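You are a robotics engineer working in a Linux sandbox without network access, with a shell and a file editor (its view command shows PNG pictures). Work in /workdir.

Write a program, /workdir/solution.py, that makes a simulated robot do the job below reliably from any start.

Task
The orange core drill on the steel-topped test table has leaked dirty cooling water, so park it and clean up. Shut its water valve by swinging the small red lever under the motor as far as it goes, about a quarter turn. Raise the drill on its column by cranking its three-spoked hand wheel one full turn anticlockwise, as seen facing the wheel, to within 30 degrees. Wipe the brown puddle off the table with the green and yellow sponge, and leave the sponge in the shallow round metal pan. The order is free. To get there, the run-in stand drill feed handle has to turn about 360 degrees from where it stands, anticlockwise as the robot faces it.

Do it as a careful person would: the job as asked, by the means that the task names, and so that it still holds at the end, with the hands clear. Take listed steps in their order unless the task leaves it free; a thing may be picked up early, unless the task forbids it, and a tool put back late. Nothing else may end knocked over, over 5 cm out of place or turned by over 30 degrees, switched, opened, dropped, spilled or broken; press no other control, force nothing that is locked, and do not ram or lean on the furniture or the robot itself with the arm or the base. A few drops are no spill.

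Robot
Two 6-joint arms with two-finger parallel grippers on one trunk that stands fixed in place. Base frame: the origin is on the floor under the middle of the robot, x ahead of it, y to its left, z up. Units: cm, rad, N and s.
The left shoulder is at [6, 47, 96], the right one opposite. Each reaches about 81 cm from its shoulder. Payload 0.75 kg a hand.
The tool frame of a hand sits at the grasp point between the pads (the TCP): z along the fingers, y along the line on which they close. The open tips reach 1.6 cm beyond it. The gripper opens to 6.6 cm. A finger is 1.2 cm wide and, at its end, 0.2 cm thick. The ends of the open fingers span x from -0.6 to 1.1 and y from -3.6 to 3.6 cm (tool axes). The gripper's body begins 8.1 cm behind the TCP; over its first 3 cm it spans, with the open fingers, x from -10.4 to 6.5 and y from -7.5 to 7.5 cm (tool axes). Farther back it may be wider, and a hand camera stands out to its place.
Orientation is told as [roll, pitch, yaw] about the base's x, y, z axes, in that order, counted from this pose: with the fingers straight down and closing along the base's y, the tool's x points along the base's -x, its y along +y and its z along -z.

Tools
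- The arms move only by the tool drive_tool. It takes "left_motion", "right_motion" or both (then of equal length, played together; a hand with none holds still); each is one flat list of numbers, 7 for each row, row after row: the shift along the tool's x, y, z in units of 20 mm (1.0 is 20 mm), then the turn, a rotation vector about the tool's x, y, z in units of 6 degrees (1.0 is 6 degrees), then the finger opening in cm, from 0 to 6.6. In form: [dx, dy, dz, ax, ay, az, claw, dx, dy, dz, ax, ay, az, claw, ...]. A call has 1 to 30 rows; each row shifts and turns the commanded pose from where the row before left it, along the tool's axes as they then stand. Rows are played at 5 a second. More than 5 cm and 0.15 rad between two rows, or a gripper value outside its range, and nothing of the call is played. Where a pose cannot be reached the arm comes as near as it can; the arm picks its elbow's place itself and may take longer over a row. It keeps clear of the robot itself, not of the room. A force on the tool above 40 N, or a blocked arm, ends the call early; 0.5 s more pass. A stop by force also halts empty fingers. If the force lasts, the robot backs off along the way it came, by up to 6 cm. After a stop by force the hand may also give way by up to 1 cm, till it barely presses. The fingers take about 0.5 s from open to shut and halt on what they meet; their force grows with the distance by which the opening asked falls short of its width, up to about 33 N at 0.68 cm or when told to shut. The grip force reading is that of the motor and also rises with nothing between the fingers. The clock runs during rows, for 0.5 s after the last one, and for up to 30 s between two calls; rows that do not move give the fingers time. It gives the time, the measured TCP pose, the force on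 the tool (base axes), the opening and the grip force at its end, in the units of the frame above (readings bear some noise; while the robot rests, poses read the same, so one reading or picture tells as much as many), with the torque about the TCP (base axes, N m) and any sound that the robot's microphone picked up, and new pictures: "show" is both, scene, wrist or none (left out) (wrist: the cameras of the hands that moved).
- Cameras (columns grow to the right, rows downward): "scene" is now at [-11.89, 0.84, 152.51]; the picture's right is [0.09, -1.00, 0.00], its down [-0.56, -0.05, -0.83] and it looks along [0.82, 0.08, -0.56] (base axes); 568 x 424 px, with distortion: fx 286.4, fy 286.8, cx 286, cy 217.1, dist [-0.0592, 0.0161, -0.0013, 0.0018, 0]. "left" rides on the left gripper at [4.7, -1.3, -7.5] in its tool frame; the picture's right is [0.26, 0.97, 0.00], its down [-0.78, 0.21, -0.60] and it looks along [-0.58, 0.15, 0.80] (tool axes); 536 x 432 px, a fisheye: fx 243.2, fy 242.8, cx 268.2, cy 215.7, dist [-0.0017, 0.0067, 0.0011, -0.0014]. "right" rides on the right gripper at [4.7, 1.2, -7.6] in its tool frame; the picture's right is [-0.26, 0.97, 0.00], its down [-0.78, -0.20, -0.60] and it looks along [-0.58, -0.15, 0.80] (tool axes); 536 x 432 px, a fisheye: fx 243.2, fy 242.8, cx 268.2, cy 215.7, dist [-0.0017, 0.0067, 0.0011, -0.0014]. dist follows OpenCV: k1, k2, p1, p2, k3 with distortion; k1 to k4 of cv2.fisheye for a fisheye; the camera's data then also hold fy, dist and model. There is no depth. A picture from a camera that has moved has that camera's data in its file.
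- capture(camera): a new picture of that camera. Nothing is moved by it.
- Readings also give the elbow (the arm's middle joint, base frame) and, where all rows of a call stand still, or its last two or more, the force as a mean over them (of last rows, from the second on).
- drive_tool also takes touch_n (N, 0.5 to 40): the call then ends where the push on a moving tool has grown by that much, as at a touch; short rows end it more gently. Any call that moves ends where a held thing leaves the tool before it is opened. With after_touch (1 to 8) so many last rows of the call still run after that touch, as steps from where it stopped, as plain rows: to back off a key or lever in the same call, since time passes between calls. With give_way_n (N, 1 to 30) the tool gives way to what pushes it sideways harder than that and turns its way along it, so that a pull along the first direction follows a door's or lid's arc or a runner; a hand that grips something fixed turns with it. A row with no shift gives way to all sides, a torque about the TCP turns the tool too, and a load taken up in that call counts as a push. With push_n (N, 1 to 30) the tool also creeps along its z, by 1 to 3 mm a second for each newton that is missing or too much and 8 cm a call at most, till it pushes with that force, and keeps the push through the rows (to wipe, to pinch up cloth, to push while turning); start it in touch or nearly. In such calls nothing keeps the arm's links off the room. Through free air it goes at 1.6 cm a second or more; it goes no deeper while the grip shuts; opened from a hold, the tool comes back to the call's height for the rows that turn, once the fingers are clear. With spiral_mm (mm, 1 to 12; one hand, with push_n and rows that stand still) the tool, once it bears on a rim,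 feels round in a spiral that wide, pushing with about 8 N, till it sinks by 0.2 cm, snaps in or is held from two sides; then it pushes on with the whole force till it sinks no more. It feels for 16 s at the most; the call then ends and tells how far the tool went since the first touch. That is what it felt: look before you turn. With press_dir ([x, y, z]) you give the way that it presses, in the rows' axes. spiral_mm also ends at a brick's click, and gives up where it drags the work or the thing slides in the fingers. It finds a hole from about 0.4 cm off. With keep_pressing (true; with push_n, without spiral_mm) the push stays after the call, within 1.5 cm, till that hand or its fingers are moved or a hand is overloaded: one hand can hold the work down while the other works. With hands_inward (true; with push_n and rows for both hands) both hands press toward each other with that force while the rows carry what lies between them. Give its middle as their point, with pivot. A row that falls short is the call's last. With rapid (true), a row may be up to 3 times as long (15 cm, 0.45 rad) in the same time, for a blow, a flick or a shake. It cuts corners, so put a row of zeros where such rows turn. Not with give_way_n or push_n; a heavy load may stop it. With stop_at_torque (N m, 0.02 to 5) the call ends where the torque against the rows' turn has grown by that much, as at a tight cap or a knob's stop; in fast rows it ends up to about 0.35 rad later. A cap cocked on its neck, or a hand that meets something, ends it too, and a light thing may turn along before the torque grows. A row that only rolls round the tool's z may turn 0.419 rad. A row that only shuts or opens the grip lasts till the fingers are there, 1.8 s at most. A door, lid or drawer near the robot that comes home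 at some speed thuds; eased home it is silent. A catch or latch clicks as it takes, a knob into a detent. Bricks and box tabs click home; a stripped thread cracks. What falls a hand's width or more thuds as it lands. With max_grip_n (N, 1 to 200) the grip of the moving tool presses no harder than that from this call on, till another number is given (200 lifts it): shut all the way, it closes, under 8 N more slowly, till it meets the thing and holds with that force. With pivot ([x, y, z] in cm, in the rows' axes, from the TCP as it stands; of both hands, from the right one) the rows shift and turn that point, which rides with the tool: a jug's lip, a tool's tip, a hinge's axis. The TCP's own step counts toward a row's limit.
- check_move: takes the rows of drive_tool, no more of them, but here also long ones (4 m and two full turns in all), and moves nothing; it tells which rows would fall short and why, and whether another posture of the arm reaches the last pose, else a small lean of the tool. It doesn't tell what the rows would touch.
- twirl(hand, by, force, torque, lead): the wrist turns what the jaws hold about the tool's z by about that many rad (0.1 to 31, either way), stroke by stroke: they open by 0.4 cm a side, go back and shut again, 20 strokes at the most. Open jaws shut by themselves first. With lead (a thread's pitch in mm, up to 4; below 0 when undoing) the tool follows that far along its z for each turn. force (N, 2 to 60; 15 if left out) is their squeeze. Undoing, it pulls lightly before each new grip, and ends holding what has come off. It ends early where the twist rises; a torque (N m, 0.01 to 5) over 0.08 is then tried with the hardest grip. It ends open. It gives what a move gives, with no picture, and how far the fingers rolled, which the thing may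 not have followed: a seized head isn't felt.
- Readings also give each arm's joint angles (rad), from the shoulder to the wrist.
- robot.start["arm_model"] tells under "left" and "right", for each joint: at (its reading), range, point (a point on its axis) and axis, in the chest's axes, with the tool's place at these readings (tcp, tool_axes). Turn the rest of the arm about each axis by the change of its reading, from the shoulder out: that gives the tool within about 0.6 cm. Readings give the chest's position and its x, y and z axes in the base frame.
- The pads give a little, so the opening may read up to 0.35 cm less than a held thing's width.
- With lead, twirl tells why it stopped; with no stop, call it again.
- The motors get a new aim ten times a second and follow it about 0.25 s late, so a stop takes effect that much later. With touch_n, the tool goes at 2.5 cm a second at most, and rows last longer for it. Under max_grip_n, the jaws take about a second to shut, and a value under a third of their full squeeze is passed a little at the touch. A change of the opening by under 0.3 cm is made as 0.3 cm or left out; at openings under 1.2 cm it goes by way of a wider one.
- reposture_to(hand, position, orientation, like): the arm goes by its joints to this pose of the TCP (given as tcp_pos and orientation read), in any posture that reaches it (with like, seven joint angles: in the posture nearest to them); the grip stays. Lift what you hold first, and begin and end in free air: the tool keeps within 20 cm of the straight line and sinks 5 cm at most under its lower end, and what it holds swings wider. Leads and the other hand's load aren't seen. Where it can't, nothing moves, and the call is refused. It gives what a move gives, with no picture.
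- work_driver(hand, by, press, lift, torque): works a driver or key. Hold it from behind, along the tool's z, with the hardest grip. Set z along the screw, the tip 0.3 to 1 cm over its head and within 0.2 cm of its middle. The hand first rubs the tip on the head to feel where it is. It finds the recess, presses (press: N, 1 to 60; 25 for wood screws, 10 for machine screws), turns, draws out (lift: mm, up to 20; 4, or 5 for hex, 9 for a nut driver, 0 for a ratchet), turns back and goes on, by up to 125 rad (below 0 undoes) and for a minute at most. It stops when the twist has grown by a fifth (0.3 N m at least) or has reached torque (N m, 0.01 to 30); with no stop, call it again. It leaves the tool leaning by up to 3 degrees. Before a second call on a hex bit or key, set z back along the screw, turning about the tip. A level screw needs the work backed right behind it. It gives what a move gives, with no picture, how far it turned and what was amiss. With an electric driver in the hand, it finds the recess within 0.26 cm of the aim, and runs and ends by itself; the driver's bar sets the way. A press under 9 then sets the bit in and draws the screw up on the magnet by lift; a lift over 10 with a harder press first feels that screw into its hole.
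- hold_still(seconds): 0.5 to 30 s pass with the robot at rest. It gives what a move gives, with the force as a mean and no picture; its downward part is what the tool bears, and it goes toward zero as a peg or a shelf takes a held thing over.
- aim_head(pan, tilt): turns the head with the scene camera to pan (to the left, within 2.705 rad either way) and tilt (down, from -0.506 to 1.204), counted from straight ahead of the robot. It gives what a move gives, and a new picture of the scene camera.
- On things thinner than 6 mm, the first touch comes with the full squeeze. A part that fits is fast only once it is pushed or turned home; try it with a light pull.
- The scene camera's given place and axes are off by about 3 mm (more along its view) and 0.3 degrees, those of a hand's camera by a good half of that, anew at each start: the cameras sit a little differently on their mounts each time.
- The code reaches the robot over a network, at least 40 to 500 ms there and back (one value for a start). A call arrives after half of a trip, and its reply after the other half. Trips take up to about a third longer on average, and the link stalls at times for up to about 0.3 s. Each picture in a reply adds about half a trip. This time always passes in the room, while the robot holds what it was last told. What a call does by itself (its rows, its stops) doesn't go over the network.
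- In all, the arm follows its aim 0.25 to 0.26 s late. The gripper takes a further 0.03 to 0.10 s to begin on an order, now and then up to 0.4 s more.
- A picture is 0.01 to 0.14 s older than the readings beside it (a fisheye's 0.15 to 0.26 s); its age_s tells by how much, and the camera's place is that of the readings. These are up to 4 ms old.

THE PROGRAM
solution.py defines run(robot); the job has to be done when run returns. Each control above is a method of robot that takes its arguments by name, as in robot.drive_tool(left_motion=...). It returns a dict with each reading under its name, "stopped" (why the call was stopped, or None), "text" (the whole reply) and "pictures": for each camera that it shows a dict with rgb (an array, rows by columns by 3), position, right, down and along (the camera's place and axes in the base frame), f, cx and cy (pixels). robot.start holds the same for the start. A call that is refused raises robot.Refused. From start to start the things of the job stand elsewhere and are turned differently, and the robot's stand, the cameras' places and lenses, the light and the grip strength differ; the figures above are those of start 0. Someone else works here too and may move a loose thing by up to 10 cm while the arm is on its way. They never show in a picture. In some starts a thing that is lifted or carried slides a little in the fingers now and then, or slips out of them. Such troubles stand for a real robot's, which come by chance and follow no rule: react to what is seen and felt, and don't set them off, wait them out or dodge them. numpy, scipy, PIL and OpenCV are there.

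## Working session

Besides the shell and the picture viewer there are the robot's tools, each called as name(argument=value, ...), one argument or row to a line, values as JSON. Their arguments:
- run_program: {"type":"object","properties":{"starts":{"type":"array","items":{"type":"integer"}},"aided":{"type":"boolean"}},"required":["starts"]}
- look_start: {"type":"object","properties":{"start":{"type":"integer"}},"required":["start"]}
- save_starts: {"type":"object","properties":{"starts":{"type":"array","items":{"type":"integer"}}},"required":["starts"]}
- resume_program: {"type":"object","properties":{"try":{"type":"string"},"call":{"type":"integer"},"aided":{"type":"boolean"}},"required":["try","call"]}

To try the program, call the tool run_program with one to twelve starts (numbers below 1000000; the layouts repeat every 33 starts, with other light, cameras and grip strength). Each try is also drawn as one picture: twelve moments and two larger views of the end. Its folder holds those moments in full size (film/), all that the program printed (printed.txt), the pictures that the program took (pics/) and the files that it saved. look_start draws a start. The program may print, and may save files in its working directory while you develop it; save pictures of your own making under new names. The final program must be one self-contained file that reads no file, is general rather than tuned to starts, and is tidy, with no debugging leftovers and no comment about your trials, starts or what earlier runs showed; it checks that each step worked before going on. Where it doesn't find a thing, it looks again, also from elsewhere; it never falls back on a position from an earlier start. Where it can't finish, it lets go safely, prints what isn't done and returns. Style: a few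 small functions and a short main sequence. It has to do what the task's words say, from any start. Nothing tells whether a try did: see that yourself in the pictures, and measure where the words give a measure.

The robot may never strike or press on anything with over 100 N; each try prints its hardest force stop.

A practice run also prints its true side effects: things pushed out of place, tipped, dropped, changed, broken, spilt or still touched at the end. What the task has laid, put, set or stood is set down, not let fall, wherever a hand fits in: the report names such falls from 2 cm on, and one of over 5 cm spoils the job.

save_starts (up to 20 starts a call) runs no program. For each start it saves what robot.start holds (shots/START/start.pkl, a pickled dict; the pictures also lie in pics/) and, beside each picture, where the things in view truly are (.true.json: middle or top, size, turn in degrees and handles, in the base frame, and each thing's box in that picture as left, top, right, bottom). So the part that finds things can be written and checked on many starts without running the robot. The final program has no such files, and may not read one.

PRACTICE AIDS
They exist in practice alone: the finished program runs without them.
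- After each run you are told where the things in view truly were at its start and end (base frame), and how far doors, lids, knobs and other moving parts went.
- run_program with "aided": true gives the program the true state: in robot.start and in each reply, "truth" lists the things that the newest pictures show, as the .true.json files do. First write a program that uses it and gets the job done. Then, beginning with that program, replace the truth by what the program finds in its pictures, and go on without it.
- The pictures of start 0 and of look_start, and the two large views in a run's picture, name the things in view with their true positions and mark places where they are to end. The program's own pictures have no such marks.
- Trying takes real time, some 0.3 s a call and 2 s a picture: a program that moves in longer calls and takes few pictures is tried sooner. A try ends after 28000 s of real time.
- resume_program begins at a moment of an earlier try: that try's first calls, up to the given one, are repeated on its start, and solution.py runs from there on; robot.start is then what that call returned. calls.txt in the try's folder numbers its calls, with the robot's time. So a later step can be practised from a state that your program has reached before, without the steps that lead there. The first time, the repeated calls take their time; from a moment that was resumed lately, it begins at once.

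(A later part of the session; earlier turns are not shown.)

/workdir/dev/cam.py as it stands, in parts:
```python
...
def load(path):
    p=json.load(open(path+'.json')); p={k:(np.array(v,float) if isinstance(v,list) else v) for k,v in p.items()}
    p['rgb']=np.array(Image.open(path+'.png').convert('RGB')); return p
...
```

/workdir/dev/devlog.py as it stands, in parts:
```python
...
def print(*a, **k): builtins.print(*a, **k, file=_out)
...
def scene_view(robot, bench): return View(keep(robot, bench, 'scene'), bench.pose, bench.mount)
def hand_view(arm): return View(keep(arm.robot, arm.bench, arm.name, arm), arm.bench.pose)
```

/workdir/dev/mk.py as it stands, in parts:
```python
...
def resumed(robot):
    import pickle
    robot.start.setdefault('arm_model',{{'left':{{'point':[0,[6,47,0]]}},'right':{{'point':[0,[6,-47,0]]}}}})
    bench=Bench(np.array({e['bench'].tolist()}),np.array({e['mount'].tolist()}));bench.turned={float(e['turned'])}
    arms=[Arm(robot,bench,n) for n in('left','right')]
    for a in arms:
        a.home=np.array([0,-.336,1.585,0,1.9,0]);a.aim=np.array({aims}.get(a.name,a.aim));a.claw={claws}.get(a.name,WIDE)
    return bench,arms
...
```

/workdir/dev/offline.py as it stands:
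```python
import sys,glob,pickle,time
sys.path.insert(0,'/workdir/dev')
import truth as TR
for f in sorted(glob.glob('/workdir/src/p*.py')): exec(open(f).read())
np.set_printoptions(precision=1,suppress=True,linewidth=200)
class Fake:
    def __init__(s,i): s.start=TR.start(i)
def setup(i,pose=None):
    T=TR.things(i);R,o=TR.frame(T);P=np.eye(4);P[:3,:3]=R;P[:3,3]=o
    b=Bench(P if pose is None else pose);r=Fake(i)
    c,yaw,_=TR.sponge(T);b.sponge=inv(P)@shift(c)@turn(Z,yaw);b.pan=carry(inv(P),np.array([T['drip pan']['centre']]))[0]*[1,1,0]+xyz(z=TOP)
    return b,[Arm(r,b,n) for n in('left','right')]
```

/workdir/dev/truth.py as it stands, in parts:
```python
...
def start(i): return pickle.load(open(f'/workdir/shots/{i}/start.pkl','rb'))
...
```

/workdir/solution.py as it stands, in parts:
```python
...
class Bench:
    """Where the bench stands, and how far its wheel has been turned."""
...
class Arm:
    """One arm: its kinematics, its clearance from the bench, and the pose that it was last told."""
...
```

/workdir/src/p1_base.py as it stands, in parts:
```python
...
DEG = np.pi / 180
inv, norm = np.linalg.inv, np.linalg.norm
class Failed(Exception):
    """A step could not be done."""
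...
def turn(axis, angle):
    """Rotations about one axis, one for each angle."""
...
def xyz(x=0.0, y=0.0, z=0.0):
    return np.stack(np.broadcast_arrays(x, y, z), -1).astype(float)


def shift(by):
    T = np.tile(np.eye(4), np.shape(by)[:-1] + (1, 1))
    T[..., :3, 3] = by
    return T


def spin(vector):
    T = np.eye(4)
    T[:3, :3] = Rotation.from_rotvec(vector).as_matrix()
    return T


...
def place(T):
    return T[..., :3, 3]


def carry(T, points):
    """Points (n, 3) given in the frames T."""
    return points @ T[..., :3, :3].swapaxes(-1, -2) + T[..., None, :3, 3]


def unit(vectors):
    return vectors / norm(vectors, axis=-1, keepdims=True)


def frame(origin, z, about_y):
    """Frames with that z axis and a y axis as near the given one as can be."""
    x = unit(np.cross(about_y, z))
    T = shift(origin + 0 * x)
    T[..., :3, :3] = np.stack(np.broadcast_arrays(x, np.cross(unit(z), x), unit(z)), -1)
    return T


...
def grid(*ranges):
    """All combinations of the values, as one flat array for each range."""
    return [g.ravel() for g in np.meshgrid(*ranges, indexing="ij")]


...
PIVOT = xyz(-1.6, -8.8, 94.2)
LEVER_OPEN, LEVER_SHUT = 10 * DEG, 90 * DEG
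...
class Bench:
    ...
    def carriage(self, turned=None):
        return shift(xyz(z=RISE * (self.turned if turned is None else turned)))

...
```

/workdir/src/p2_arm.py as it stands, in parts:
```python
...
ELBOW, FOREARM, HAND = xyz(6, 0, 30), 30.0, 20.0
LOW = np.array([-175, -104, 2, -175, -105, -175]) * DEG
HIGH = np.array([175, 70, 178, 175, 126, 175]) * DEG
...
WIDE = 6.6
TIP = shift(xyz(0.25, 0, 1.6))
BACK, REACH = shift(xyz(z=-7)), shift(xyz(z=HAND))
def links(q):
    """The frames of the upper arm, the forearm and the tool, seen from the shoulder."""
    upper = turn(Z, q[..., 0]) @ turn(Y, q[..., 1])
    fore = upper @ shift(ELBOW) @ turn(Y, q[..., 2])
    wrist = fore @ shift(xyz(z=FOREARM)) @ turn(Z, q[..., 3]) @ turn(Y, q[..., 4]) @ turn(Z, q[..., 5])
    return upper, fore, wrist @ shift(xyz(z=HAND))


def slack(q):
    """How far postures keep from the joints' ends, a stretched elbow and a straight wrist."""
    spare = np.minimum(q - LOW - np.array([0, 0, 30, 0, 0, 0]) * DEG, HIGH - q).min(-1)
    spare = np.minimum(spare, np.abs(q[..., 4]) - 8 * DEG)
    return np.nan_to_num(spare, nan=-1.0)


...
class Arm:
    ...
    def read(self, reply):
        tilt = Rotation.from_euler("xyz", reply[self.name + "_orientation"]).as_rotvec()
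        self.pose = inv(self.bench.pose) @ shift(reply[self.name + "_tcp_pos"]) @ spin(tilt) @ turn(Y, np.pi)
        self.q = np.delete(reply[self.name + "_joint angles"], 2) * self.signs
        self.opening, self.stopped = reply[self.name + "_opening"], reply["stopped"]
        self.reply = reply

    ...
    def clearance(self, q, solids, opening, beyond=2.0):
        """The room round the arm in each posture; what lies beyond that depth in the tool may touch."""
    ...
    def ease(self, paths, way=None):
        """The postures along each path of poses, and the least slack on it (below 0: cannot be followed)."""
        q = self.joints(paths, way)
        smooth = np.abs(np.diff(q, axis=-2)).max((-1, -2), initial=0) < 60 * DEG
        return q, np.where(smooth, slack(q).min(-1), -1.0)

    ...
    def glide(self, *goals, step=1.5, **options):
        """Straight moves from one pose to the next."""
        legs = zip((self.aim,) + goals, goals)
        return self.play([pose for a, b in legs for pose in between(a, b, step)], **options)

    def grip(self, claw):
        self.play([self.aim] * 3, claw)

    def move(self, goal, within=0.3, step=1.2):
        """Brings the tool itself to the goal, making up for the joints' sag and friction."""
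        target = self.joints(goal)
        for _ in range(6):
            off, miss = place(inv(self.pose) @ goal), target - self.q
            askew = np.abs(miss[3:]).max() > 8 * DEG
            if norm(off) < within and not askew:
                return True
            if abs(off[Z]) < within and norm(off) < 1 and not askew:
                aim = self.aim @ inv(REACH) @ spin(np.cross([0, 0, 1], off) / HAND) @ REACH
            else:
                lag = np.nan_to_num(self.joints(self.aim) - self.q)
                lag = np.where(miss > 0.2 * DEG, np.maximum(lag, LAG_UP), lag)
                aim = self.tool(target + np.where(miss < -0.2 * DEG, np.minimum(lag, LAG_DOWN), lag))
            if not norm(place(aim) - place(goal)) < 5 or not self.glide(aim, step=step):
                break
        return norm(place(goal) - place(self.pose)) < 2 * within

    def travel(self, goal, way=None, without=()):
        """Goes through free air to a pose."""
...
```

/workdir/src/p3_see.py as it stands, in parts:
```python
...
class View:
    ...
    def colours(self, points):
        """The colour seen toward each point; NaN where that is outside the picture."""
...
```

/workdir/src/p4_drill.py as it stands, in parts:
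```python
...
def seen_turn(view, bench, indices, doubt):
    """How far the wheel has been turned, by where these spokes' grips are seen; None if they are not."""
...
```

```bash
cd /workdir; ls runs/016_start0 runs/016_start0/pics; cat runs/016_start0/calls.txt | tail -8; cat dev/mont.py; cat dev/truth.py; python3 - <<'E'
import json
t=json.load(open('/workdir/shots/0/pics/000_scene.true.json'))
t=t['things'] if isinstance(t,dict) else t
for x in t:
    if any(k in x['name'] for k in('valve','sponge','pan','spill','puddle')): print(x)
print([x['name'] for x in t])
E
```

```text
runs/016_start0:
calls.txt
film
film.png
log.pkl
log.txt
pics
printed.txt
solution.py
view_001.pkl
view_002.pkl
view_003.pkl
view_004.pkl
view_005.pkl
view_006.pkl
view_007.pkl

runs/016_start0/pics:
000_left.json
000_left.png
000_right.json
000_right.png
000_scene.json
000_scene.png
001_scene.json
001_scene.png
005_right.json
005_right.png
021_scene.json
021_scene.png
025_right.json
025_right.png
040_scene.json
040_scene.png
044_right.json
044_right.png
063_scene.json
063_scene.png
42 87.2 s drive_tool
43 88.8 s drive_tool
44 90.2 s drive_tool
45 91.9 s drive_tool
46 93.2 s drive_tool
47 95.0 s drive_tool
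48 96.7 s drive_tool
49 96.8 s capture
import sys,glob
from PIL import Image,ImageDraw
def mont(files,out,cols=3,scale=1.0,crop=None):
    ims=[Image.open(f).convert('RGB') for f in files]
    if crop: ims=[i.crop(crop) for i in ims]
    ims=[i.resize((int(i.width*scale),int(i.height*scale)),Image.BICUBIC) for i in ims]
    w=max(i.width for i in ims);h=max(i.height for i in ims)
    W=Image.new('RGB',(w*cols,h*((len(ims)+cols-1)//cols)))
    for k,i in enumerate(ims):
        ImageDraw.Draw(i).text((3,3),'/'.join(files[k].split('/')[-3::2]),fill=(255,255,0))
        W.paste(i,((k%cols)*w,(k//cols)*h))
    W.save(out)
if __name__=='__main__':
    cols=int(sys.argv[1]);scale=float(sys.argv[2]);mont(sys.argv[3:],'/workdir/pics/m.png',cols,scale)
import json,pickle,numpy as np
def things(i,cam='scene'):
    t=json.load(open(f'/workdir/shots/{i}/pics/000_{cam}.true.json'))['things']
    return {x['name'].replace('run-in stand drill ',''):x for x in t}
def start(i): return pickle.load(open(f'/workdir/shots/{i}/start.pkl','rb'))
def frame(T):
    w=T['feed handle']; a=np.array(w['axis'],float); a/=np.linalg.norm(a)
    R=np.array([a,[-a[1],a[0],0],[0,0,1]]).T
    o=np.array(w['pivot'],float); o[2]=0
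    return R,o
def sponge(T):
    c=np.array(T['sponge']['corners'])[:,:2]
    e=[c[1]-c[0],c[2]-c[1]]
    l=max(e,key=np.linalg.norm)
    return np.array(T['sponge']['centre']),np.arctan2(l[1],l[0]),sorted(map(np.linalg.norm,e))
{'name': 'run-in stand drill water valve', 'centre': [73.3, -32.5, 92.1], 'handles': [[73.3, -32.3, 90.8]], 'moves': 'turns', 'axis': [-1.0, 0.0, 0.0], 'pivot': [73.4, -33.0, 94.2], 'now': 80.0, 'shut_open': [0.0, 80.0], 'box': [397, 221, 406, 234]}
{'name': 'sponge', 'centre': [65.9, 25.9, 73.6], 'corners': [[70.9, 23.9, 72.3], [69.7, 29.7, 72.3], [60.9, 27.9, 74.9], [62.1, 22.1, 72.3]], 'top_z': 75.2, 'box': [230, 258, 249, 282]}
{'name': 'drip pan', 'centre': [51.5, 28.0, 73.5], 'size': [14.0, 14.0, 3.0], 'yaw': -90.0, 'tilt': 0, 'foot_top_z': [72.0, 75.0], 'box': [204, 280, 245, 318]}
['run-in stand drill water valve', 'run-in stand drill feed handle', 'sponge', 'drip pan']
```

```bash
cd /workdir; python3 dev/mont.py 2 1.3 runs/016_start0/pics/044_right.png runs/016_start0/pics/063_scene.png runs/016_start28/pics/*_left.png 2>&1 | tail -1; ls runs/016_start28/pics; cat runs/016_start0/printed.txt | head -30
```

```text
000_left.json
000_left.png
000_right.json
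000_right.png
000_scene.json
000_scene.png
001_scene.json
001_scene.png
004_left.json
004_left.png
040_scene.json
040_scene.png
044_left.json
044_left.png
060_scene.json
060_scene.png
064_left.json
064_left.png
082_scene.json
082_scene.png
```

View /workdir/pics/m.png

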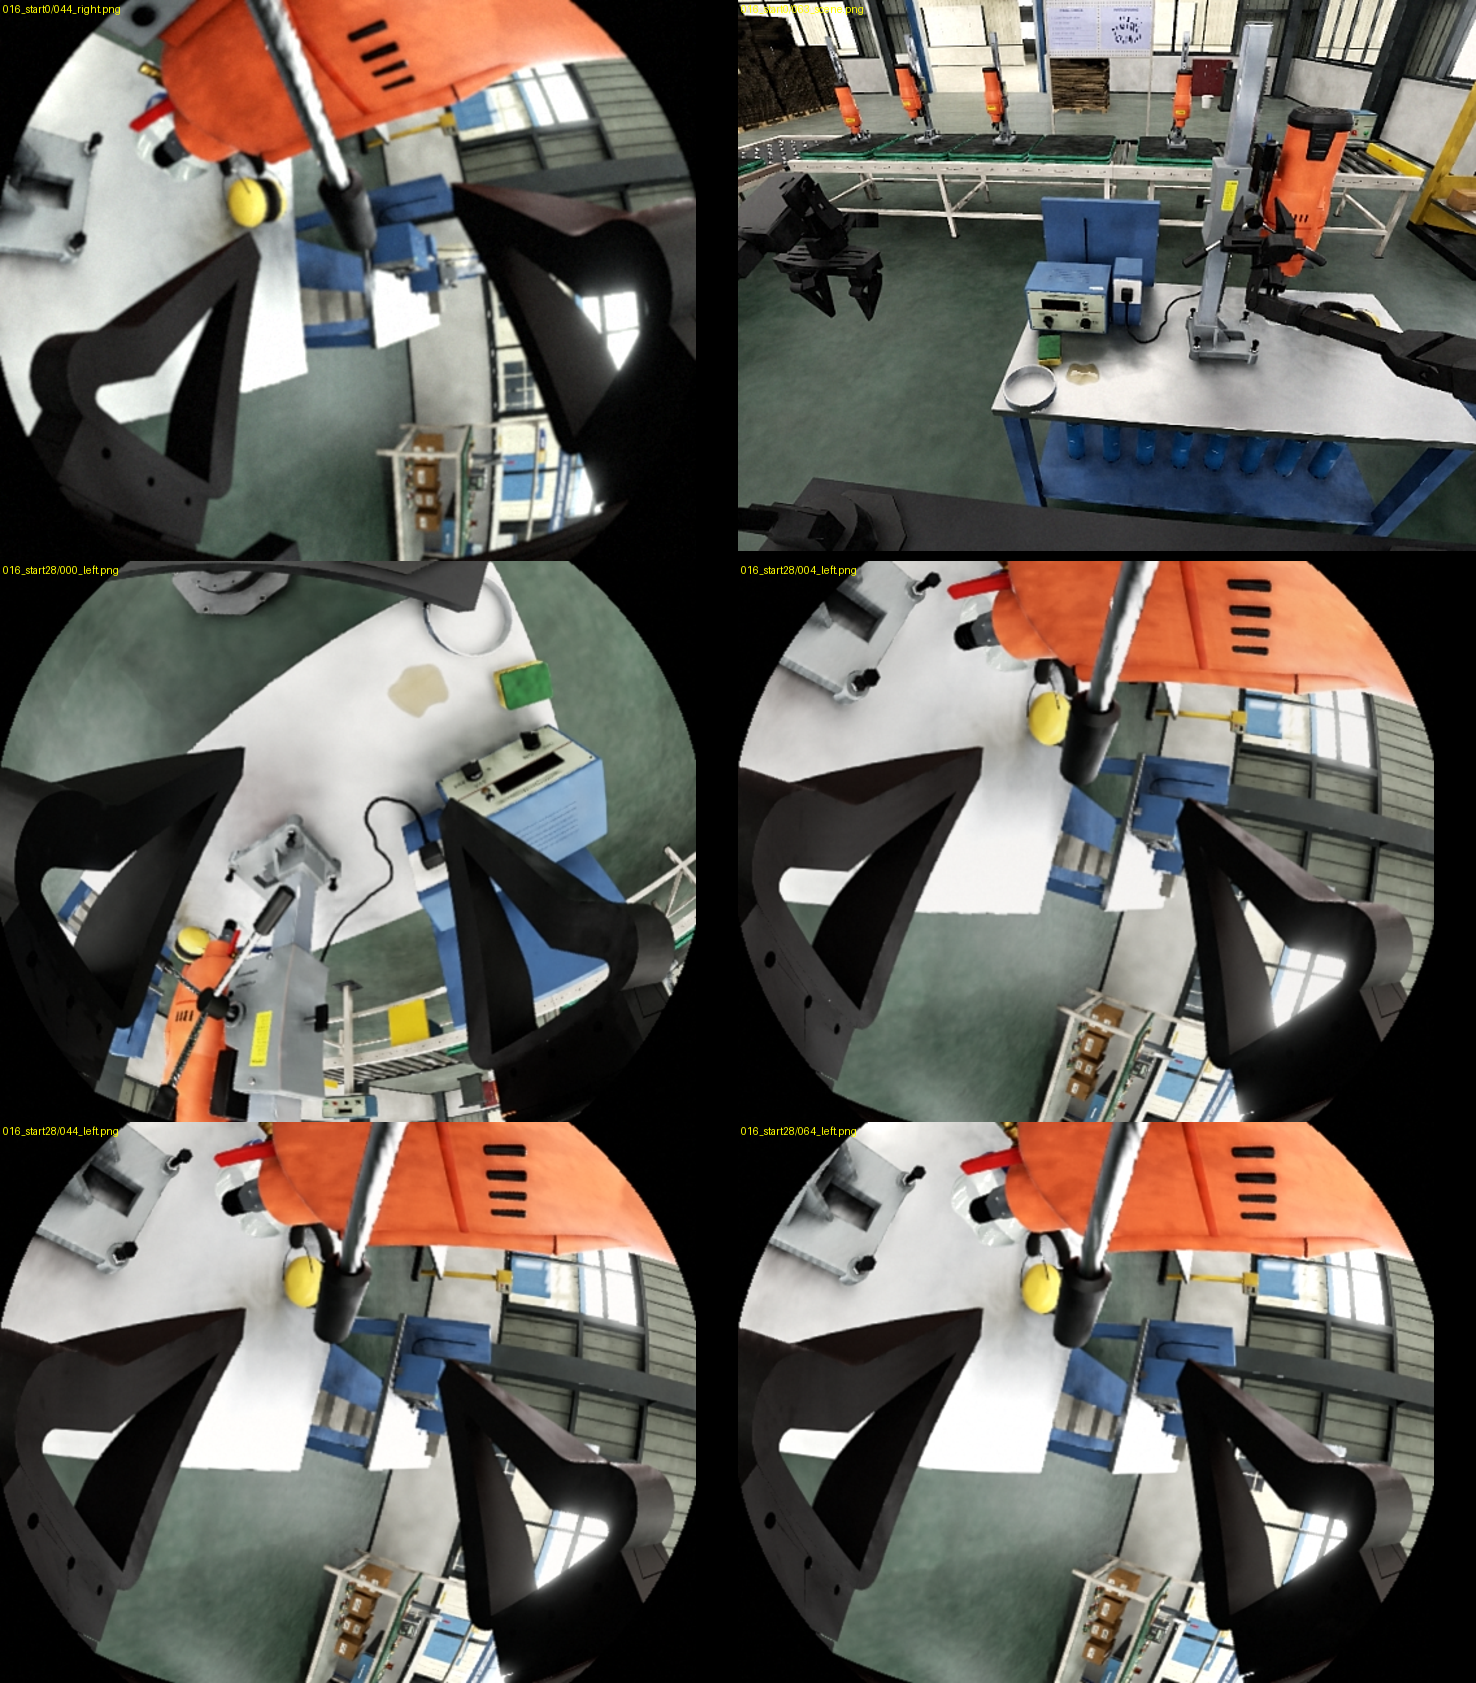

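```bash
cd /workdir; cat > src/p5_valve.py <<'E'
# ---------------------------------------------------------------- the water valve

LEVER_LENGTH = 5.3
STAND_OFF = shift(xyz(z=-5.5))


def seen_lever(view, pivot):
    """The pivot and the angle of the red lever, from its outline near the expected pivot; None if not seen."""
    plane = pivot + xyz(0, *np.meshgrid(np.arange(-5, 10, 0.05), np.arange(-10, 5, 0.05)))
    red, green, blue = np.moveaxis(np.nan_to_num(view.colours(plane)), -1, 0)
    mask = (red > 2.2 * green + 25) & (red > 2.2 * blue + 25) & (green - blue < 0.08 * red)
    count, labels = cv2.connectedComponents(cv2.morphologyEx(np.uint8(mask), cv2.MORPH_OPEN, np.ones((7, 7))))
    for label in range(1, count):
        points = plane[labels == label]
        along = np.linalg.eigh(np.cov(points.T))[1][:, -1]
        along *= np.sign(along[Y] - along[Z])
        length, width = (np.ptp(np.percentile(points @ way, [1, 99])) / 0.98 for way in (along, np.cross(along, [1, 0, 0])))
        print('   lever %.2f x %.2f' % (length, width), points.mean(0) - pivot, np.arctan2(along[Y], -along[Z]) / DEG)
        if 4 < length < 7 and 0.7 < width < 2.2:
            middle = place(view.pose) + (points.mean(0) - place(view.pose)) * LEVER_LENGTH / length
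            return middle - 2.15 * along, np.arctan2(along[Y], -along[Z])
    return None


def behind_lever(pivot, angles, facing):
    """The poses in which the shut fingers lie against the lever, at each of its angles."""
    tips = pivot + carry(turn(X, angles), xyz([1.0], -1.2, -3.7))[..., 0, :]
    return shift(tips) @ facing @ inv(TIP)


def plan_push(arm, pivot):
    """The tool's orientation and the wrist's bend for pushing the lever round."""
    plans, solids = [], arm.bench.solids()
    for yaw, pitch, roll, way in zip(*grid(*np.array([[-30, -15, 0, 15], [-15, 0, 15, 30], [-30, 0, 30, 60]]) * DEG, [-1, 1])):
        facing = turn(Z, yaw) @ turn(Y, pitch) @ frame(xyz(), xyz(1), xyz(y=-1)) @ turn(Z, roll)
        path = behind_lever(pivot, np.linspace(0, 100 * DEG, 6), facing)
        q, spare = arm.ease(np.r_[[path[0] @ STAND_OFF], path], way)
        if spare > 0:
            room = min(arm.clearance(q, solids, 0, beyond=-5).min(), 3)
            worth = min(spare, 25 * DEG) + 0.3 * room - 0.5 * norm([yaw, pitch, roll / 2]) - 0.05 * np.abs(q[0] - arm.q).max()
            plans += [(worth, facing, way, (yaw / DEG, pitch / DEG, roll / DEG, way, spare / DEG, room, (q[1] / DEG).round()))] if room > 1 else []
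    if not plans:
        raise Failed("the water valve is out of reach")
    print(max(plans, key=lambda plan: plan[0])[3])
    return max(plans, key=lambda plan: plan[0])[1:3]
E
cat > dev/t5.py <<'E'
exec(open('/workdir/dev/offline.py').read())
for i in (0,2,12,18,20,6,28):
    b,arms=setup(i);b.turned=2*np.pi
    arm=min(arms,key=lambda a:norm(place(a.shoulder)[:2]-[-25,0]))
    print(i,end=' ');plan_push(arm,PIVOT+place(b.carriage()))
E
python3 dev/t5.py
```

```text
0 (np.float64(-14.999999999999998), np.float64(0.0), np.float64(0.0), np.int64(1), np.float64(24.973964929443543), 3, array([  21.,   43.,   77., -124.,   45.,  -46.]))
2 (np.float64(-14.999999999999998), np.float64(0.0), np.float64(0.0), np.int64(1), np.float64(28.45893401887823), 3, array([  16.,   40.,   82., -132.,   43.,  -39.]))
12 (np.float64(-14.999999999999998), np.float64(0.0), np.float64(0.0), np.int64(1), np.float64(32.913391850402874), 3, array([  23.,   35.,   91., -127.,   51.,  -40.]))
18 (np.float64(0.0), np.float64(0.0), np.float64(0.0), np.int64(1), np.float64(26.569048383534962), np.float64(2.612369836006422), array([  21.,   41.,   80., -144.,   37.,  -31.]))
20 (np.float64(0.0), np.float64(0.0), np.float64(0.0), np.int64(1), np.float64(18.168131735769354), np.float64(2.6123698360064362), array([  14.,   48.,   68., -150.,   29.,  -27.]))
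6 (np.float64(14.999999999999998), np.float64(-14.999999999999998), np.float64(0.0), np.int64(1), np.float64(11.584792926784127), 3, array([-87.,  15., 161., 124., 103.,   4.]))
28 (np.float64(-14.999999999999998), np.float64(0.0), np.float64(0.0), np.int64(1), np.float64(14.854413994123108), 3, array([-23.,  55.,  53., 103.,  55.,  68.]))
```

```bash
cd /workdir; python3 - <<'E'
import re
p='/workdir/src/p2_arm.py';s=open(p).read()
s=s.replace('''    """How far postures keep from the joints' ends, a stretched elbow and a straight wrist."""
    spare = np.minimum(q - LOW - np.array([0, 0, 30, 0, 0, 0]) * DEG, HIGH - q).min(-1)
    spare = np.minimum(spare, np.abs(q[..., 4]) - 8 * DEG)
    return np.nan_to_num(spare, nan=-1.0)''','''    """How far postures keep from the joints' ends, a stretched elbow, a straight wrist and the waist's axis."""
    ends = np.minimum(q - LOW - np.array([0, 0, 30, 0, 0, 0]) * DEG, HIGH - q).min(-1)
    outreach = norm(place(links(q)[2] @ inv(REACH))[..., :2], axis=-1)
    return np.nan_to_num(np.min([ends, np.abs(q[..., 4]) - 8 * DEG, outreach * 1.5 * DEG], 0), nan=-1.0)''')
s=s.replace('''                aim = self.aim @ inv(REACH) @ spin(np.cross([0, 0, 1], off) / HAND) @ REACH
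''','''                aim = self.pointing(goal)
''')
s=s.replace('''    def move(self, goal''','''    def pointing(self, goal):
        """The aim that swings the hand about the wrist, toward the goal's place."""
        off = place(inv(self.pose) @ goal)
        return self.aim @ inv(REACH) @ spin(np.cross([0, 0, 1], off) / HAND) @ REACH

    def move(self, goal''')
open(p,'w').write(s)
E
cat > src/p5_valve.py <<'E'
# ---------------------------------------------------------------- the water valve

LEVER_LENGTH = 5.3
ENTRY, CONTACT = xyz(0, -2.4, -4.5), xyz(0, -1.5, -3.6)
STAND_OFF = shift(xyz(z=-5))


def seen_lever(view, pivot):
    """The pivot and the angle of the red lever, from its outline near the expected pivot; None if not seen."""
    plane = pivot + xyz(0, *np.meshgrid(np.arange(-5, 10, 0.05), np.arange(-10, 5, 0.05)))
    red, green, blue = np.moveaxis(np.nan_to_num(view.colours(plane)), -1, 0)
    mask = (red > 2.2 * green + 25) & (red > 2.2 * blue + 25) & (green - blue < 0.08 * red)
    count, labels = cv2.connectedComponents(cv2.morphologyEx(np.uint8(mask), cv2.MORPH_OPEN, np.ones((7, 7))))
    for label in range(1, count):
        points = plane[labels == label]
        along = np.linalg.eigh(np.cov(points.T))[1][:, -1]
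        along *= np.sign(along[Y] - along[Z])
        length, width = np.ptp(points @ along), np.ptp(np.cross(points, along)[:, X])
        print('   lever %.2f x %.2f' % (length, width), points.mean(0) - 2.15 * along - pivot, np.arctan2(along[Y], -along[Z]) / DEG)
        if 4 < length < 7 and 0.7 < width < 2.2:
            middle = place(view.pose) + (points.mean(0) - place(view.pose)) * LEVER_LENGTH / length
            return middle - 2.15 * along, np.arctan2(along[Y], -along[Z])
    return None


def lever_path(pivot, angle, facing):
    """The poses in which the shut fingers come behind the lever and follow it to a little beyond its stop."""
    angles = np.linspace(angle, LEVER_SHUT + 10 * DEG, 8)
    points = np.vstack([carry(turn(X, angle), ENTRY), carry(turn(X, angles), CONTACT[None])[:, 0]])
    return shift(pivot + points) @ facing @ shift(-xyz(0.25, 0, 0.2))


def plan_push(arm, pivot):
    """The tool's orientation and the wrist's bend for pushing the lever round."""
    plans, solids = [], arm.bench.solids()
    for yaw, pitch, roll, way in zip(*grid(*np.array([[-30, -15, 0, 15, 30], [-30, -15, 0, 15, 30], [-60, -30, 0, 30, 60]]) * DEG, [-1, 1])):
        facing = turn(Z, yaw) @ turn(Y, pitch) @ frame(xyz(), xyz(1), xyz(y=-1)) @ turn(Z, roll)
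        path = lever_path(pivot, LEVER_OPEN, facing)
        q, spare = arm.ease(np.r_[[path[0] @ STAND_OFF], path], way)
        if spare > 0:
            room = min(arm.clearance(q, solids, 0, beyond=-5).min(), 3)
            worth = min(spare, 25 * DEG) + 0.3 * room - 0.4 * norm([yaw, pitch, roll / 2]) + 0.05 * way * np.sign(arm.q[4])
            plans += [(worth, facing, way, (np.array([yaw / DEG, pitch / DEG, roll / DEG, way, spare / DEG, room]), (q[1] / DEG).round()))] if room > 1 else []
    if not plans:
        raise Failed("the water valve is out of reach")
    print(max(plans, key=lambda plan: plan[0])[3])
    return max(plans, key=lambda plan: plan[0])[1:3]


def push_lever(arm, path):
    arm.grip(0)
    arm.move(path[0] @ shift(xyz(z=-2.5)), 0.4)
    arm.move(path[0], 0.3)
    swing = [arm.pointing(pose) for pose in path[1:]]
    for s in swing: arm.glide(s, step=0.5)
    arm.glide(swing[-3] @ shift(xyz(-1.5)))
    arm.glide(arm.aim @ STAND_OFF)


def shut_valve(arm):
    expected = PIVOT + place(arm.bench.carriage())
    facing, way = plan_push(arm, expected)
    look = lever_path(expected, 30 * DEG, facing)[1] @ STAND_OFF
    arm.travel(look, way)
    for attempt in range(3):
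        arm.grip(WIDE)
        arm.move(look, 0.7)
        seen = seen_lever(hand_view(arm), expected)
        if seen and seen[1] > LEVER_SHUT - 7 * DEG:
            return
        if seen:
            push_lever(arm, lever_path(*seen, facing))
    raise Failed("the water valve is not shut")
E
python3 dev/t5.py
cat > dev/e9.py <<'E'
def run(robot):
    bench,arms=resumed(robot)
    arm=min(arms,key=lambda a:norm(place(a.shoulder)[:2]-[-25,0]))
    bench.turned = seen_turn(scene_view(robot, bench), bench, range(3), 30 * DEG)
    shut_valve(arm)
E
python3 dev/mk.py e9.py 016_start0 48
```

```text
0 (array([-15. ,   0. ,   0. ,   1. ,  24.6,   3. ]), array([  20.,   44.,   76., -126.,   45.,  -44.]))
2 (array([-15.,   0.,   0.,   1.,  28.,   3.]), array([  15.,   42.,   82., -134.,   44.,  -37.]))
12 (array([-15. ,   0. ,   0. ,   1. ,  32.6,   3. ]), array([  22.,   37.,   91., -129.,   51.,  -38.]))
18 (array([ 0. ,  0. ,  0. ,  1. , 26. ,  2.9]), array([  20.,   43.,   79., -145.,   37.,  -29.]))
20 (array([ 0. ,  0. ,  0. ,  1. , 17.8,  2.9]), array([  13.,   49.,   67., -151.,   29.,  -25.]))
6 (array([ 15. , -15. ,   0. ,   1. ,  11.9,   3. ]), array([-86.,  18., 160., 124., 104.,   2.]))
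28 (array([-15. ,   0. ,   0. ,   1. ,  11.5,   3. ]), array([-23.,  58.,  48., 102.,  55.,  69.]))
```

resume_program(
  try="016_start0",
  call=48,
  aided=true,
)

```text
start 0: the program ran to its end; ended at 127 s after 20 calls; force stops 7, the hardest at 40 N; side effects: sponge was laid on the spill, not wiped over it; picture: runs/017_start0/film.png
truly, at the start (base frame, cm): run-in stand drill water valve middle [73.3, -32.5, 92.1], turned to 80.0 degrees (shut 0.0, open 80.0); run-in stand drill feed handle middle [66.2, -24.2, 108.5], turned to 0.1 degrees (shut 0.0, open 360.0); sponge middle [65.9, 25.9, 73.6]; drip pan middle [51.5, 28.0, 73.5], turned -90.0 degrees
truly, at the end (base frame, cm): run-in stand drill water valve middle [73.3, -30.9, 103.2], turned to 0.0 degrees (shut 0.0, open 80.0); run-in stand drill feed handle middle [66.2, -24.2, 117.4], turned to -363.1 degrees (shut 0.0, open 360.0); sponge middle [65.9, 25.9, 73.6]; drip pan middle [51.5, 28.0, 73.5], turned -90.0 degrees; run-in stand drill spindle middle [75.0, -38.0, 96.9], turned to 0.0 degrees (shut 0.0, open 360.0); run-in stand drill carriage middle [75.0, -31.3, 119.4], slid to 8.87 (shut 0.0, open 26.0); run-in stand drill cord middle [84.3, -15.7, 90.0]; run-in stand drill carriage lock middle [75.0, -13.4, 117.9], turned to -0.0 degrees (shut 0.0, open 180.0); run-in stand drill switch middle [75.3, -26.2, 132.1], turned to -25.0 degrees (shut -25.0, open 25.0); safety goggles middle [91.0, -49.0, 75.7], turned -105.0 degrees; run-in stand drill plug middle [79.8, 4.0, 86.0], turned -90.0 degrees
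truly, parts that move: run-in stand drill water valve turns from 0 (shut) to 80 (open) degrees: 80 at the start, -0 to 80 on the way, 0 at the end; run-in stand drill feed handle turns from 0 (shut) to 360 (open) degrees: 0.1 at the start, -364.4 to 0.4 on the way, -363.1 at the end; run-in stand drill carriage slides from 0 (shut) to 260 (open) mm: -0 at the start, -0.1 to 89 on the way, 88.7 at the end; run-in stand drill switch turns from -25 (shut) to 25 (open) degrees: -25 at the start, -25 to -25 on the way, -25 at the end; run-in stand drill carriage lock turns from 0 (shut) to 180 (open) degrees: 0 at the start, 0 to 0 on the way, -0 at the end; run-in stand drill spindle turns from 0 (shut) to 360 (open) degrees: 0 at the start, 0 to 0 on the way, 0 at the end
```

```bash
cd /workdir; cut -c1-190 runs/017_start0/log.txt; ls runs/017_start0/pics; python3 dev/mont.py 2 1.3 $(ls runs/017_start0/pics/*_right.png | tail -2)
```

```text
      view 1 scene scene_view sp [-9.1 49.5 73.6] 12
   match 1.35 rival 1.05 aside -0.4 found 364.0
(array([  0. ,   0. , -30. ,  -1. ,  25.5,   3. ]), array([ 15.,  40.,  84.,  26., -37., 129.]))
104.5 r travel<shut_valve  n24 [-7.1 -8.4 99.7] lag [ 0.3 -0.  -0.7] F [-16  -5   2] op 6.6 [ 19  32  97  29 -43 128] valve 80.0 
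105.7 r grip<shut_valve    n3 [-7.  -8.4 99.7] lag [ 0.2 -0.  -0.7] F [-16  -5   4] op 6.6 [ 19  32  96  29 -43 128] valve 80.0 
      view 2 right hand_view<shut_valve valve 80.0
   lever 5.76 x 1.38 [ 0.  -2.4  0.7] 12.37708681886864
107.7 r grip<push_lever<sh n3 [-6.9 -8.4 99.7] lag [ 0.1 -0.  -0.6] F [-10  -2   2] op 0.0 [ 19  32  96  29 -43 128] valve 80.0 
109.1 r move<push_lever<sh n4 [ -5.3 -12.4  99.1] lag [ 0.2 -0.2 -0.6] F [-16  -3   3] op 0.0 [ 14  33  95  22 -41 133] valve 80.0 
110.4 r move<push_lever<sh n3 [ -2.7 -12.5  99. ] lag [ 0.1 -0.1 -0.6] F [-19  -3   2] op 0.0 [ 13  37  88  22 -37 132] valve 80.0 
112.0 r push_lever<shut_va n4 [ -2.7 -11.8  99.7] lag [ 0.1 -0.  -0.3] F [-14  -3   5] op 0.0 [ 13  37  88  18 -39 136] valve 80.0 
113.2 r push_lever<shut_va n3 [ -2.6 -11.5  99.8] lag [-0.   0.5 -0.5] F [-10  -3   3] op 0.0 [ 13  37  88  15 -39 138] valve 77.3 
114.5 r push_lever<shut_va n3 [ -2.7 -10.7  99.9] lag [-0.1  0.6 -0.5] F [-5 -2  3] op 0.0 [ 13  37  88  10 -39 142] valve 64.9 
115.7 r push_lever<shut_va n3 [ -2.8 -10.  100. ] lag [-0.1  0.7 -0.3] F [-7 -4  4] op 0.0 [ 13  37  88   7 -39 144] valve 53.5 
117.0 r push_lever<shut_va n3 [ -2.9  -9.3 100.4] lag [-0.1  0.6 -0.2] F [ 0 -2  3] op 0.0 [ 13  37  88   3 -40 147] valve 40.0 
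118.3 r push_lever<shut_va n3 [ -3.1  -8.7 100.9] lag [-0.1  0.6 -0.1] F [-6 -3  4] op 0.0 [ 13  38  88   0 -41 149] valve 25.3 
119.5 r push_lever<shut_va n3 [ -3.3  -8.1 101.6] lag [-0.1  0.4 -0.1] F [-6 -2  3] op 0.0 [ 13  38  88  -2 -43 151] valve 9.8 
120.8 r push_lever<shut_va n3 [ -3.5  -7.8 102.2] lag [-0.1  0.4  0.1] F [-9 -3  2] op 0.0 [ 13  38  88  -3 -45 151] valve -0.0 
122.0 r push_lever<shut_va n3 [ -3.1  -8.6 100.2] lag [ 0.2 -0.2 -0.7] F [-18  -3   3] op 0.0 [ 12  39  88  -1 -44 150] valve 0.0 
123.5 r push_lever<shut_va n4 [-7.5 -9.6 97.4] lag [-0.3 -0.3  1.5] F [17  5 -8] op 0.0 [ 12  35 101  -1 -51 150] valve 0.0 
125.1 r grip<shut_valve    n3 [-7.6 -9.6 97.5] lag [-0.2 -0.3  1.5] F [16  5 -8] op 6.6 [ 12  35 101  -1 -51 150] valve 0.0 
127.2 r move<shut_valve    n7 [-6.8 -8.7 99.3] lag [0.  0.2 2. ] F [-2 -2 -9] op 6.6 [ 19  33  96  29 -43 128] valve 0.0 
      view 3 right hand_view<shut_valve valve 0.0
   lever 5.63 x 1.22 [ 0.  -2.5  0.8] 91.52624882677496
064_scene.json
064_scene.png
068_right.json
068_right.png
087_right.json
087_right.png
```

View /workdir/pics/m.png

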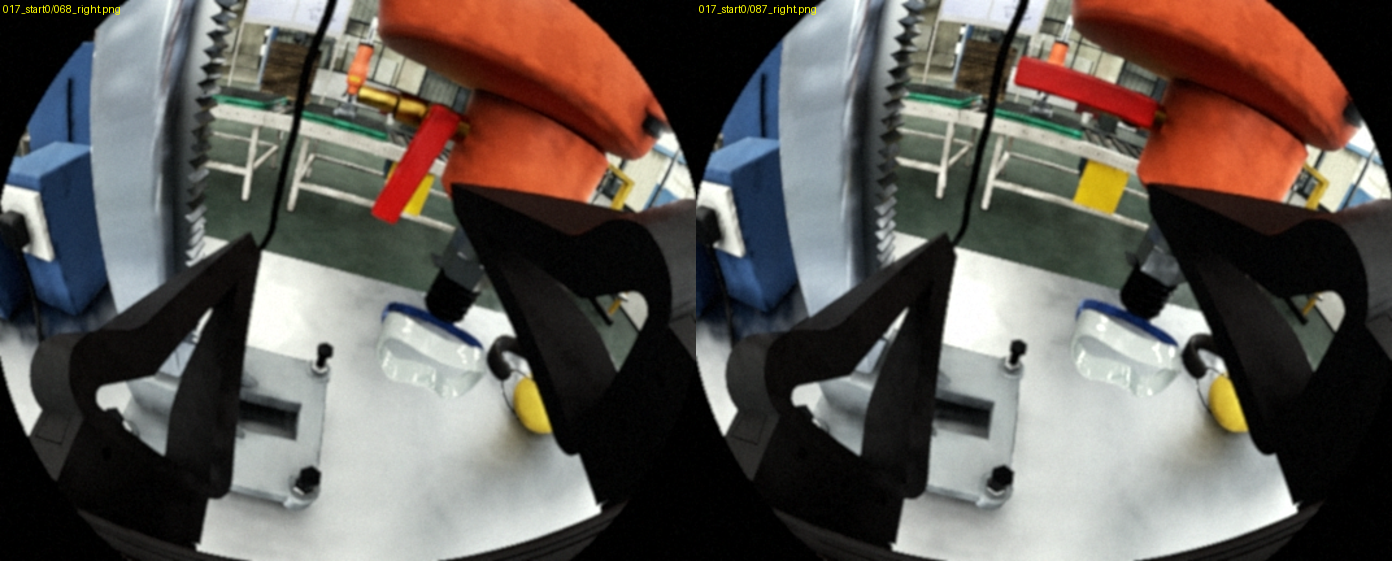

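```bash
cd /workdir; python3 - <<'E'
p='/workdir/src/p2_arm.py';s=open(p).read()
s=s.replace('''        """The aim that swings the hand about the wrist, toward the goal's place."""
        off = place(inv(self.pose) @ goal)
        return self.aim @ inv(REACH) @ spin(np.cross([0, 0, 1], off) / HAND) @ REACH
''','''        """The aim that brings the tool to the goal's place by swinging the hand about the wrist."""
        reach = place(REACH @ inv(self.pose) @ goal)
        return self.aim @ inv(REACH) @ spin(np.cross([0, 0, 1], unit(reach))) @ shift(xyz(z=norm(reach)))
''')
open(p,'w').write(s)
E
cat > src/p5_valve.py <<'E'
# ---------------------------------------------------------------- the water valve

LEVER_LENGTH = 5.4
ENTRY, CONTACT = xyz(0, -2.4, -4.5), xyz(0, -1.5, -3.6)
STAND_OFF = shift(xyz(z=-5))


def seen_lever(view, pivot):
    """The pivot and the angle of the red lever, from its outline near the expected pivot; None if not seen."""
    plane = pivot + xyz(0, *np.meshgrid(np.arange(-6, 11, 0.05), np.arange(-11, 6, 0.05)))
    red, green, blue = np.moveaxis(np.nan_to_num(view.colours(plane)), -1, 0)
    mask = (red > 2.2 * np.maximum(green, blue) + 25) & (green - blue < 0.08 * red)
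    count, labels = cv2.connectedComponents(cv2.morphologyEx(np.uint8(mask), cv2.MORPH_OPEN, np.ones((7, 7))))
    for label in range(1, count):
        points = plane[labels == label]
        along = np.linalg.eigh(np.cov(points.T))[1][:, -1]
        along *= np.sign(along[Y] - along[Z])
        length, width = np.ptp(points @ along), np.ptp(np.cross(points, along)[:, X])
        print('   lever %.2f x %.2f' % (length, width), points.mean(0) - 2.15 * along - pivot, np.arctan2(along[Y], -along[Z]) / DEG)
        if 4.2 < length < 7 and 0.8 < width < 2:
            middle = place(view.pose) + (points.mean(0) - place(view.pose)) * LEVER_LENGTH / length
            return middle - 2.15 * along, np.arctan2(along[Y], -along[Z])
    return None


def lever_path(pivot, start, end, facing):
    """The poses in which the shut fingers come behind the lever and follow it from one angle to the other."""
    arc = carry(turn(X, np.linspace(start, end, 8)), CONTACT[None])[:, 0]
    return shift(pivot + np.vstack([carry(turn(X, start), ENTRY), arc])) @ facing @ shift(xyz(x=-0.25))


def plan_push(arm, pivot):
    """The tool's orientation and the wrist's bend for pushing the lever round."""
    plans, solids, leans = [], arm.bench.solids(), np.arange(-30, 31, 15) * DEG
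    for yaw, pitch, roll, way in zip(*grid(leans, leans, 2 * leans, [-1, 1])):
        facing = turn(Z, yaw) @ turn(Y, pitch) @ frame(xyz(), xyz(x=1), xyz(y=-1)) @ turn(Z, roll)
        path = lever_path(pivot, LEVER_OPEN, LEVER_SHUT, facing)
        q, spare = arm.ease(np.r_[[path[0] @ STAND_OFF], path], way)
        if spare > 0:
            room = min(arm.clearance(q, solids, 0, beyond=-5).min(), 3)
            worth = min(spare, 25 * DEG) + 0.3 * room - 0.4 * norm([yaw, pitch, roll / 2]) + 0.02 * way * arm.q[4]
            plans += [(worth, facing, way, (np.array([yaw / DEG, pitch / DEG, roll / DEG, way, spare / DEG, room]), (q[1] / DEG).round()))] if room > 1 else []
    if not plans:
        raise Failed("the water valve is out of reach")
    print(max(plans, key=lambda plan: plan[0])[3])
    return max(plans, key=lambda plan: plan[0])[1:3]


def push_lever(arm, path):
    arm.grip(0)
    arm.move(path[0] @ shift(xyz(z=-2.5)), 0.4)
    if arm.move(path[0], 0.3):
        swing = [arm.pointing(pose) for pose in path[1:]]
        arm.glide(*swing, step=0.6)
        arm.glide(swing[3])
    arm.glide(arm.aim @ STAND_OFF)
    arm.grip(WIDE)


def shut_valve(arm):
    expected = PIVOT + place(arm.bench.carriage())
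    facing, way = plan_push(arm, expected)
    look, shut = lever_path(expected, 30 * DEG, LEVER_SHUT, facing)[1] @ STAND_OFF, None
    arm.travel(look @ shift(xyz(z=-1)), way)
    for attempt in range(6):
        arm.move(look, 0.7)
        seen = seen_lever(hand_view(arm), expected)
        if seen is None:
            look = shift(xyz(-0.5, 2, -1.5) if attempt % 2 else xyz(-0.5, -2, 1)) @ look
            continue
        pivot, angle = seen
        shut = shut or LEVER_SHUT + np.clip(angle - LEVER_OPEN, -6 * DEG, 6 * DEG)
        if angle > shut - 4 * DEG:
            return
        push_lever(arm, lever_path(pivot, angle, shut + 18 * DEG, facing))
    raise Failed("the water valve is not shut")
E
for s in 6 20 28; do tail -2 runs/016_start$s/calls.txt; done
python3 dev/mk.py e9.py 016_start6 $(tail -2 runs/016_start6/calls.txt | head -1 | cut -d' ' -f1)
```

```text
63 127.2 s drive_tool
64 127.3 s capture
54 119.3 s drive_tool
55 119.6 s capture
61 126.1 s drive_tool
62 126.5 s capture
```

```bash
cd /workdir; cat > dev/mk.py <<'E'
"""mk.py main.py [run call]...: builds solution.py from the parts, the dev log and a main; with runs and calls, embeds those moments' states."""
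import sys,glob,pickle,numpy as np
src='\n\n\n'.join(open(f).read().strip() for f in sorted(glob.glob('/workdir/src/p*.py')))+'\n'
if sys.argv[1]=='final':
    open('/workdir/solution.py','w').write(src); sys.exit()
src+='\n'+open('/workdir/dev/devlog.py').read()
states=[]
for run,call in zip(sys.argv[2::2],sys.argv[3::2]):
    d=glob.glob(f'/workdir/runs/{run}')[0]
    t=float([l for l in open(d+'/calls.txt') if l.split()[0]==call][0].split()[1])
    L=[e for e in pickle.load(open(d+'/log.pkl','rb')) if e['r']['clock']<=t+.051];e=L[-1]
    states.append(dict(t=t,state={k:(v.tolist() if hasattr(v,'tolist') else v) for k,v in e['state'].items()},
        aims={x['h']:(x['pose'] if x['r']['stopped'] else x['aim']).tolist() for x in L},claws={x['h']:x.get('claw',0) for x in L}))
if states: src+=f'''
def resumed(robot):
    S=min({states},key=lambda s:abs(s['t']-robot.start['clock']))
    robot.start.setdefault('arm_model',{{'left':{{'point':[0,[6,47,0]]}},'right':{{'point':[0,[6,-47,0]]}}}})
    bench=Bench(np.eye(4))
    for k,v in S['state'].items(): setattr(bench,k,np.array(v) if isinstance(v,list) else v)
    arms=[Arm(robot,bench,n) for n in('left','right')]
    for a in arms:
        a.home=np.array([0,-.336,1.585,0,1.9,0]);a.aim=np.array(S['aims'].get(a.name,a.aim));a.claw=S['claws'].get(a.name,WIDE)
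    return bench,arms
'''
if sys.argv[1]!='-': src+=open('/workdir/dev/'+sys.argv[1]).read()
open('/workdir/solution.py','w').write(src)
E
python3 dev/mk.py e9.py 016_start6 63 016_start20 54 016_start28 61
```

```text
(no output)
```

resume_program(
  try="016_start6",
  call=63,
  aided=true,
)

```text
start 6: the program ran to its end; ended at 153 s after 15 calls; force stops 16, the hardest at 59 N; side effects: sponge was laid on the spill, not wiped over it; picture: runs/018_start6/film.png
truly, at the start (base frame, cm): run-in stand drill water valve middle [25.3, -71.3, 92.1], turned to 80.0 degrees (shut 0.0, open 80.0); run-in stand drill feed handle middle [26.2, -60.4, 108.5], turned to 0.1 degrees (shut 0.0, open 360.0); sponge middle [61.3, -22.1, 73.6]; drip pan middle [52.7, -13.1, 73.5], turned -135.0 degrees; run-in stand drill carriage lock middle [40.0, -59.0, 109.0], turned to 0.0 degrees (shut 0.0, open 180.0); run-in stand drill carriage middle [27.4, -71.6, 110.5], slid to -0.0 (shut 0.0, open 26.0); run-in stand drill plug middle [55.7, -50.1, 86.0], turned -135.0 degrees; run-in stand drill cord middle [46.6, -67.5, 84.8]; run-in stand drill spindle middle [22.6, -76.4, 88.0], turned to 0.0 degrees (shut 0.0, open 360.0)
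truly, at the end (base frame, cm): run-in stand drill water valve middle [26.5, -70.2, 102.8], turned to 0.0 degrees (shut 0.0, open 80.0); run-in stand drill feed handle middle [26.2, -60.4, 117.0], turned to -347.8 degrees (shut 0.0, open 360.0); sponge middle [61.3, -22.1, 73.6]; drip pan middle [52.7, -13.1, 73.5], turned -135.0 degrees; run-in stand drill spindle middle [22.6, -76.4, 96.5], turned to 0.0 degrees (shut 0.0, open 360.0); run-in stand drill carriage middle [27.4, -71.6, 119.0], slid to 8.5 (shut 0.0, open 26.0); run-in stand drill cord middle [45.0, -67.2, 89.7]; safety goggles middle [26.2, -95.5, 75.7], turned -150.0 degrees; run-in stand drill carriage lock middle [40.0, -59.0, 117.5], turned to -0.0 degrees (shut 0.0, open 180.0); run-in stand drill switch middle [31.2, -68.2, 131.8], turned to -25.0 degrees (shut -25.0, open 25.0); ear defenders middle [10.6, -105.4, 76.1], turned -115.0 degrees; run-in stand drill plug middle [55.7, -50.1, 86.0], turned -135.0 degrees
truly, parts that move: run-in stand drill water valve turns from 0 (shut) to 80 (open) degrees: 80 at the start, -0 to 80 on the way, 0 at the end; run-in stand drill feed handle turns from 0 (shut) to 360 (open) degrees: 0.1 at the start, -348.6 to 1.5 on the way, -347.8 at the end; run-in stand drill carriage lock turns from 0 (shut) to 180 (open) degrees: 0 at the start, 0 to 0 on the way, -0 at the end; run-in stand drill carriage slides from 0 (shut) to 260 (open) mm: -0 at the start, -0.4 to 85.2 on the way, 85 at the end; run-in stand drill spindle turns from 0 (shut) to 360 (open) degrees: 0 at the start, 0 to 0 on the way, 0 at the end; run-in stand drill switch turns from -25 (shut) to 25 (open) degrees: -25 at the start, -25 to -25 on the way, -25 at the end
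```

resume_program(
  try="016_start28",
  call=61,
  aided=true,
)

```text
start 28: the program ran to its end; ended at 160 s after 18 calls; force stops 20, the hardest at 43 N; side effects: sponge was laid on the spill, not wiped over it; picture: runs/019_start28/film.png
truly, at the start (base frame, cm): run-in stand drill water valve middle [74.9, 35.9, 92.1], turned to 80.0 degrees (shut 0.0, open 80.0); run-in stand drill feed handle middle [63.9, 36.8, 108.5], turned to 0.1 degrees (shut 0.0, open 360.0); sponge middle [24.1, 76.2, 73.6]; drip pan middle [16.6, 63.3, 73.5], turned -45.0 degrees; run-in stand drill carriage lock middle [62.5, 50.6, 109.0], turned to 0.0 degrees (shut 0.0, open 180.0); run-in stand drill plug middle [53.6, 66.3, 86.0], turned -45.0 degrees; run-in stand drill switch middle [71.7, 41.8, 123.3], turned to -25.0 degrees (shut -25.0, open 25.0)
truly, at the end (base frame, cm): run-in stand drill water valve middle [73.7, 37.1, 102.9], turned to 0.0 degrees (shut 0.0, open 80.0); run-in stand drill feed handle middle [63.9, 36.8, 117.1], turned to -353.8 degrees (shut 0.0, open 360.0); sponge middle [24.1, 76.2, 73.6]; drip pan middle [16.6, 63.3, 73.5], turned -45.0 degrees; run-in stand drill spindle middle [79.9, 33.2, 96.7], turned to 0.0 degrees (shut 0.0, open 360.0); run-in stand drill carriage middle [75.2, 38.0, 119.2], slid to 8.65 (shut 0.0, open 26.0); run-in stand drill cord middle [70.7, 55.6, 89.8]; run-in stand drill carriage lock middle [62.5, 50.6, 117.6], turned to -0.0 degrees (shut 0.0, open 180.0); run-in stand drill switch middle [71.7, 41.8, 131.9], turned to -25.0 degrees (shut -25.0, open 25.0); safety goggles middle [99.0, 36.8, 75.7], turned -60.0 degrees
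truly, parts that move: run-in stand drill water valve turns from 0 (shut) to 80 (open) degrees: 80 at the start, -0 to 80 on the way, 0 at the end; run-in stand drill feed handle turns from 0 (shut) to 360 (open) degrees: 0.1 at the start, -355.6 to 1.1 on the way, -353.8 at the end; run-in stand drill carriage lock turns from 0 (shut) to 180 (open) degrees: 0 at the start, 0 to 0 on the way, -0 at the end; run-in stand drill switch turns from -25 (shut) to 25 (open) degrees: -25 at the start, -25 to -25 on the way, -25 at the end; run-in stand drill carriage slides from 0 (shut) to 260 (open) mm: -0 at the start, -0.3 to 86.9 on the way, 86.5 at the end; run-in stand drill spindle turns from 0 (shut) to 360 (open) degrees: 0 at the start, 0 to 0 on the way, 0 at the end
```

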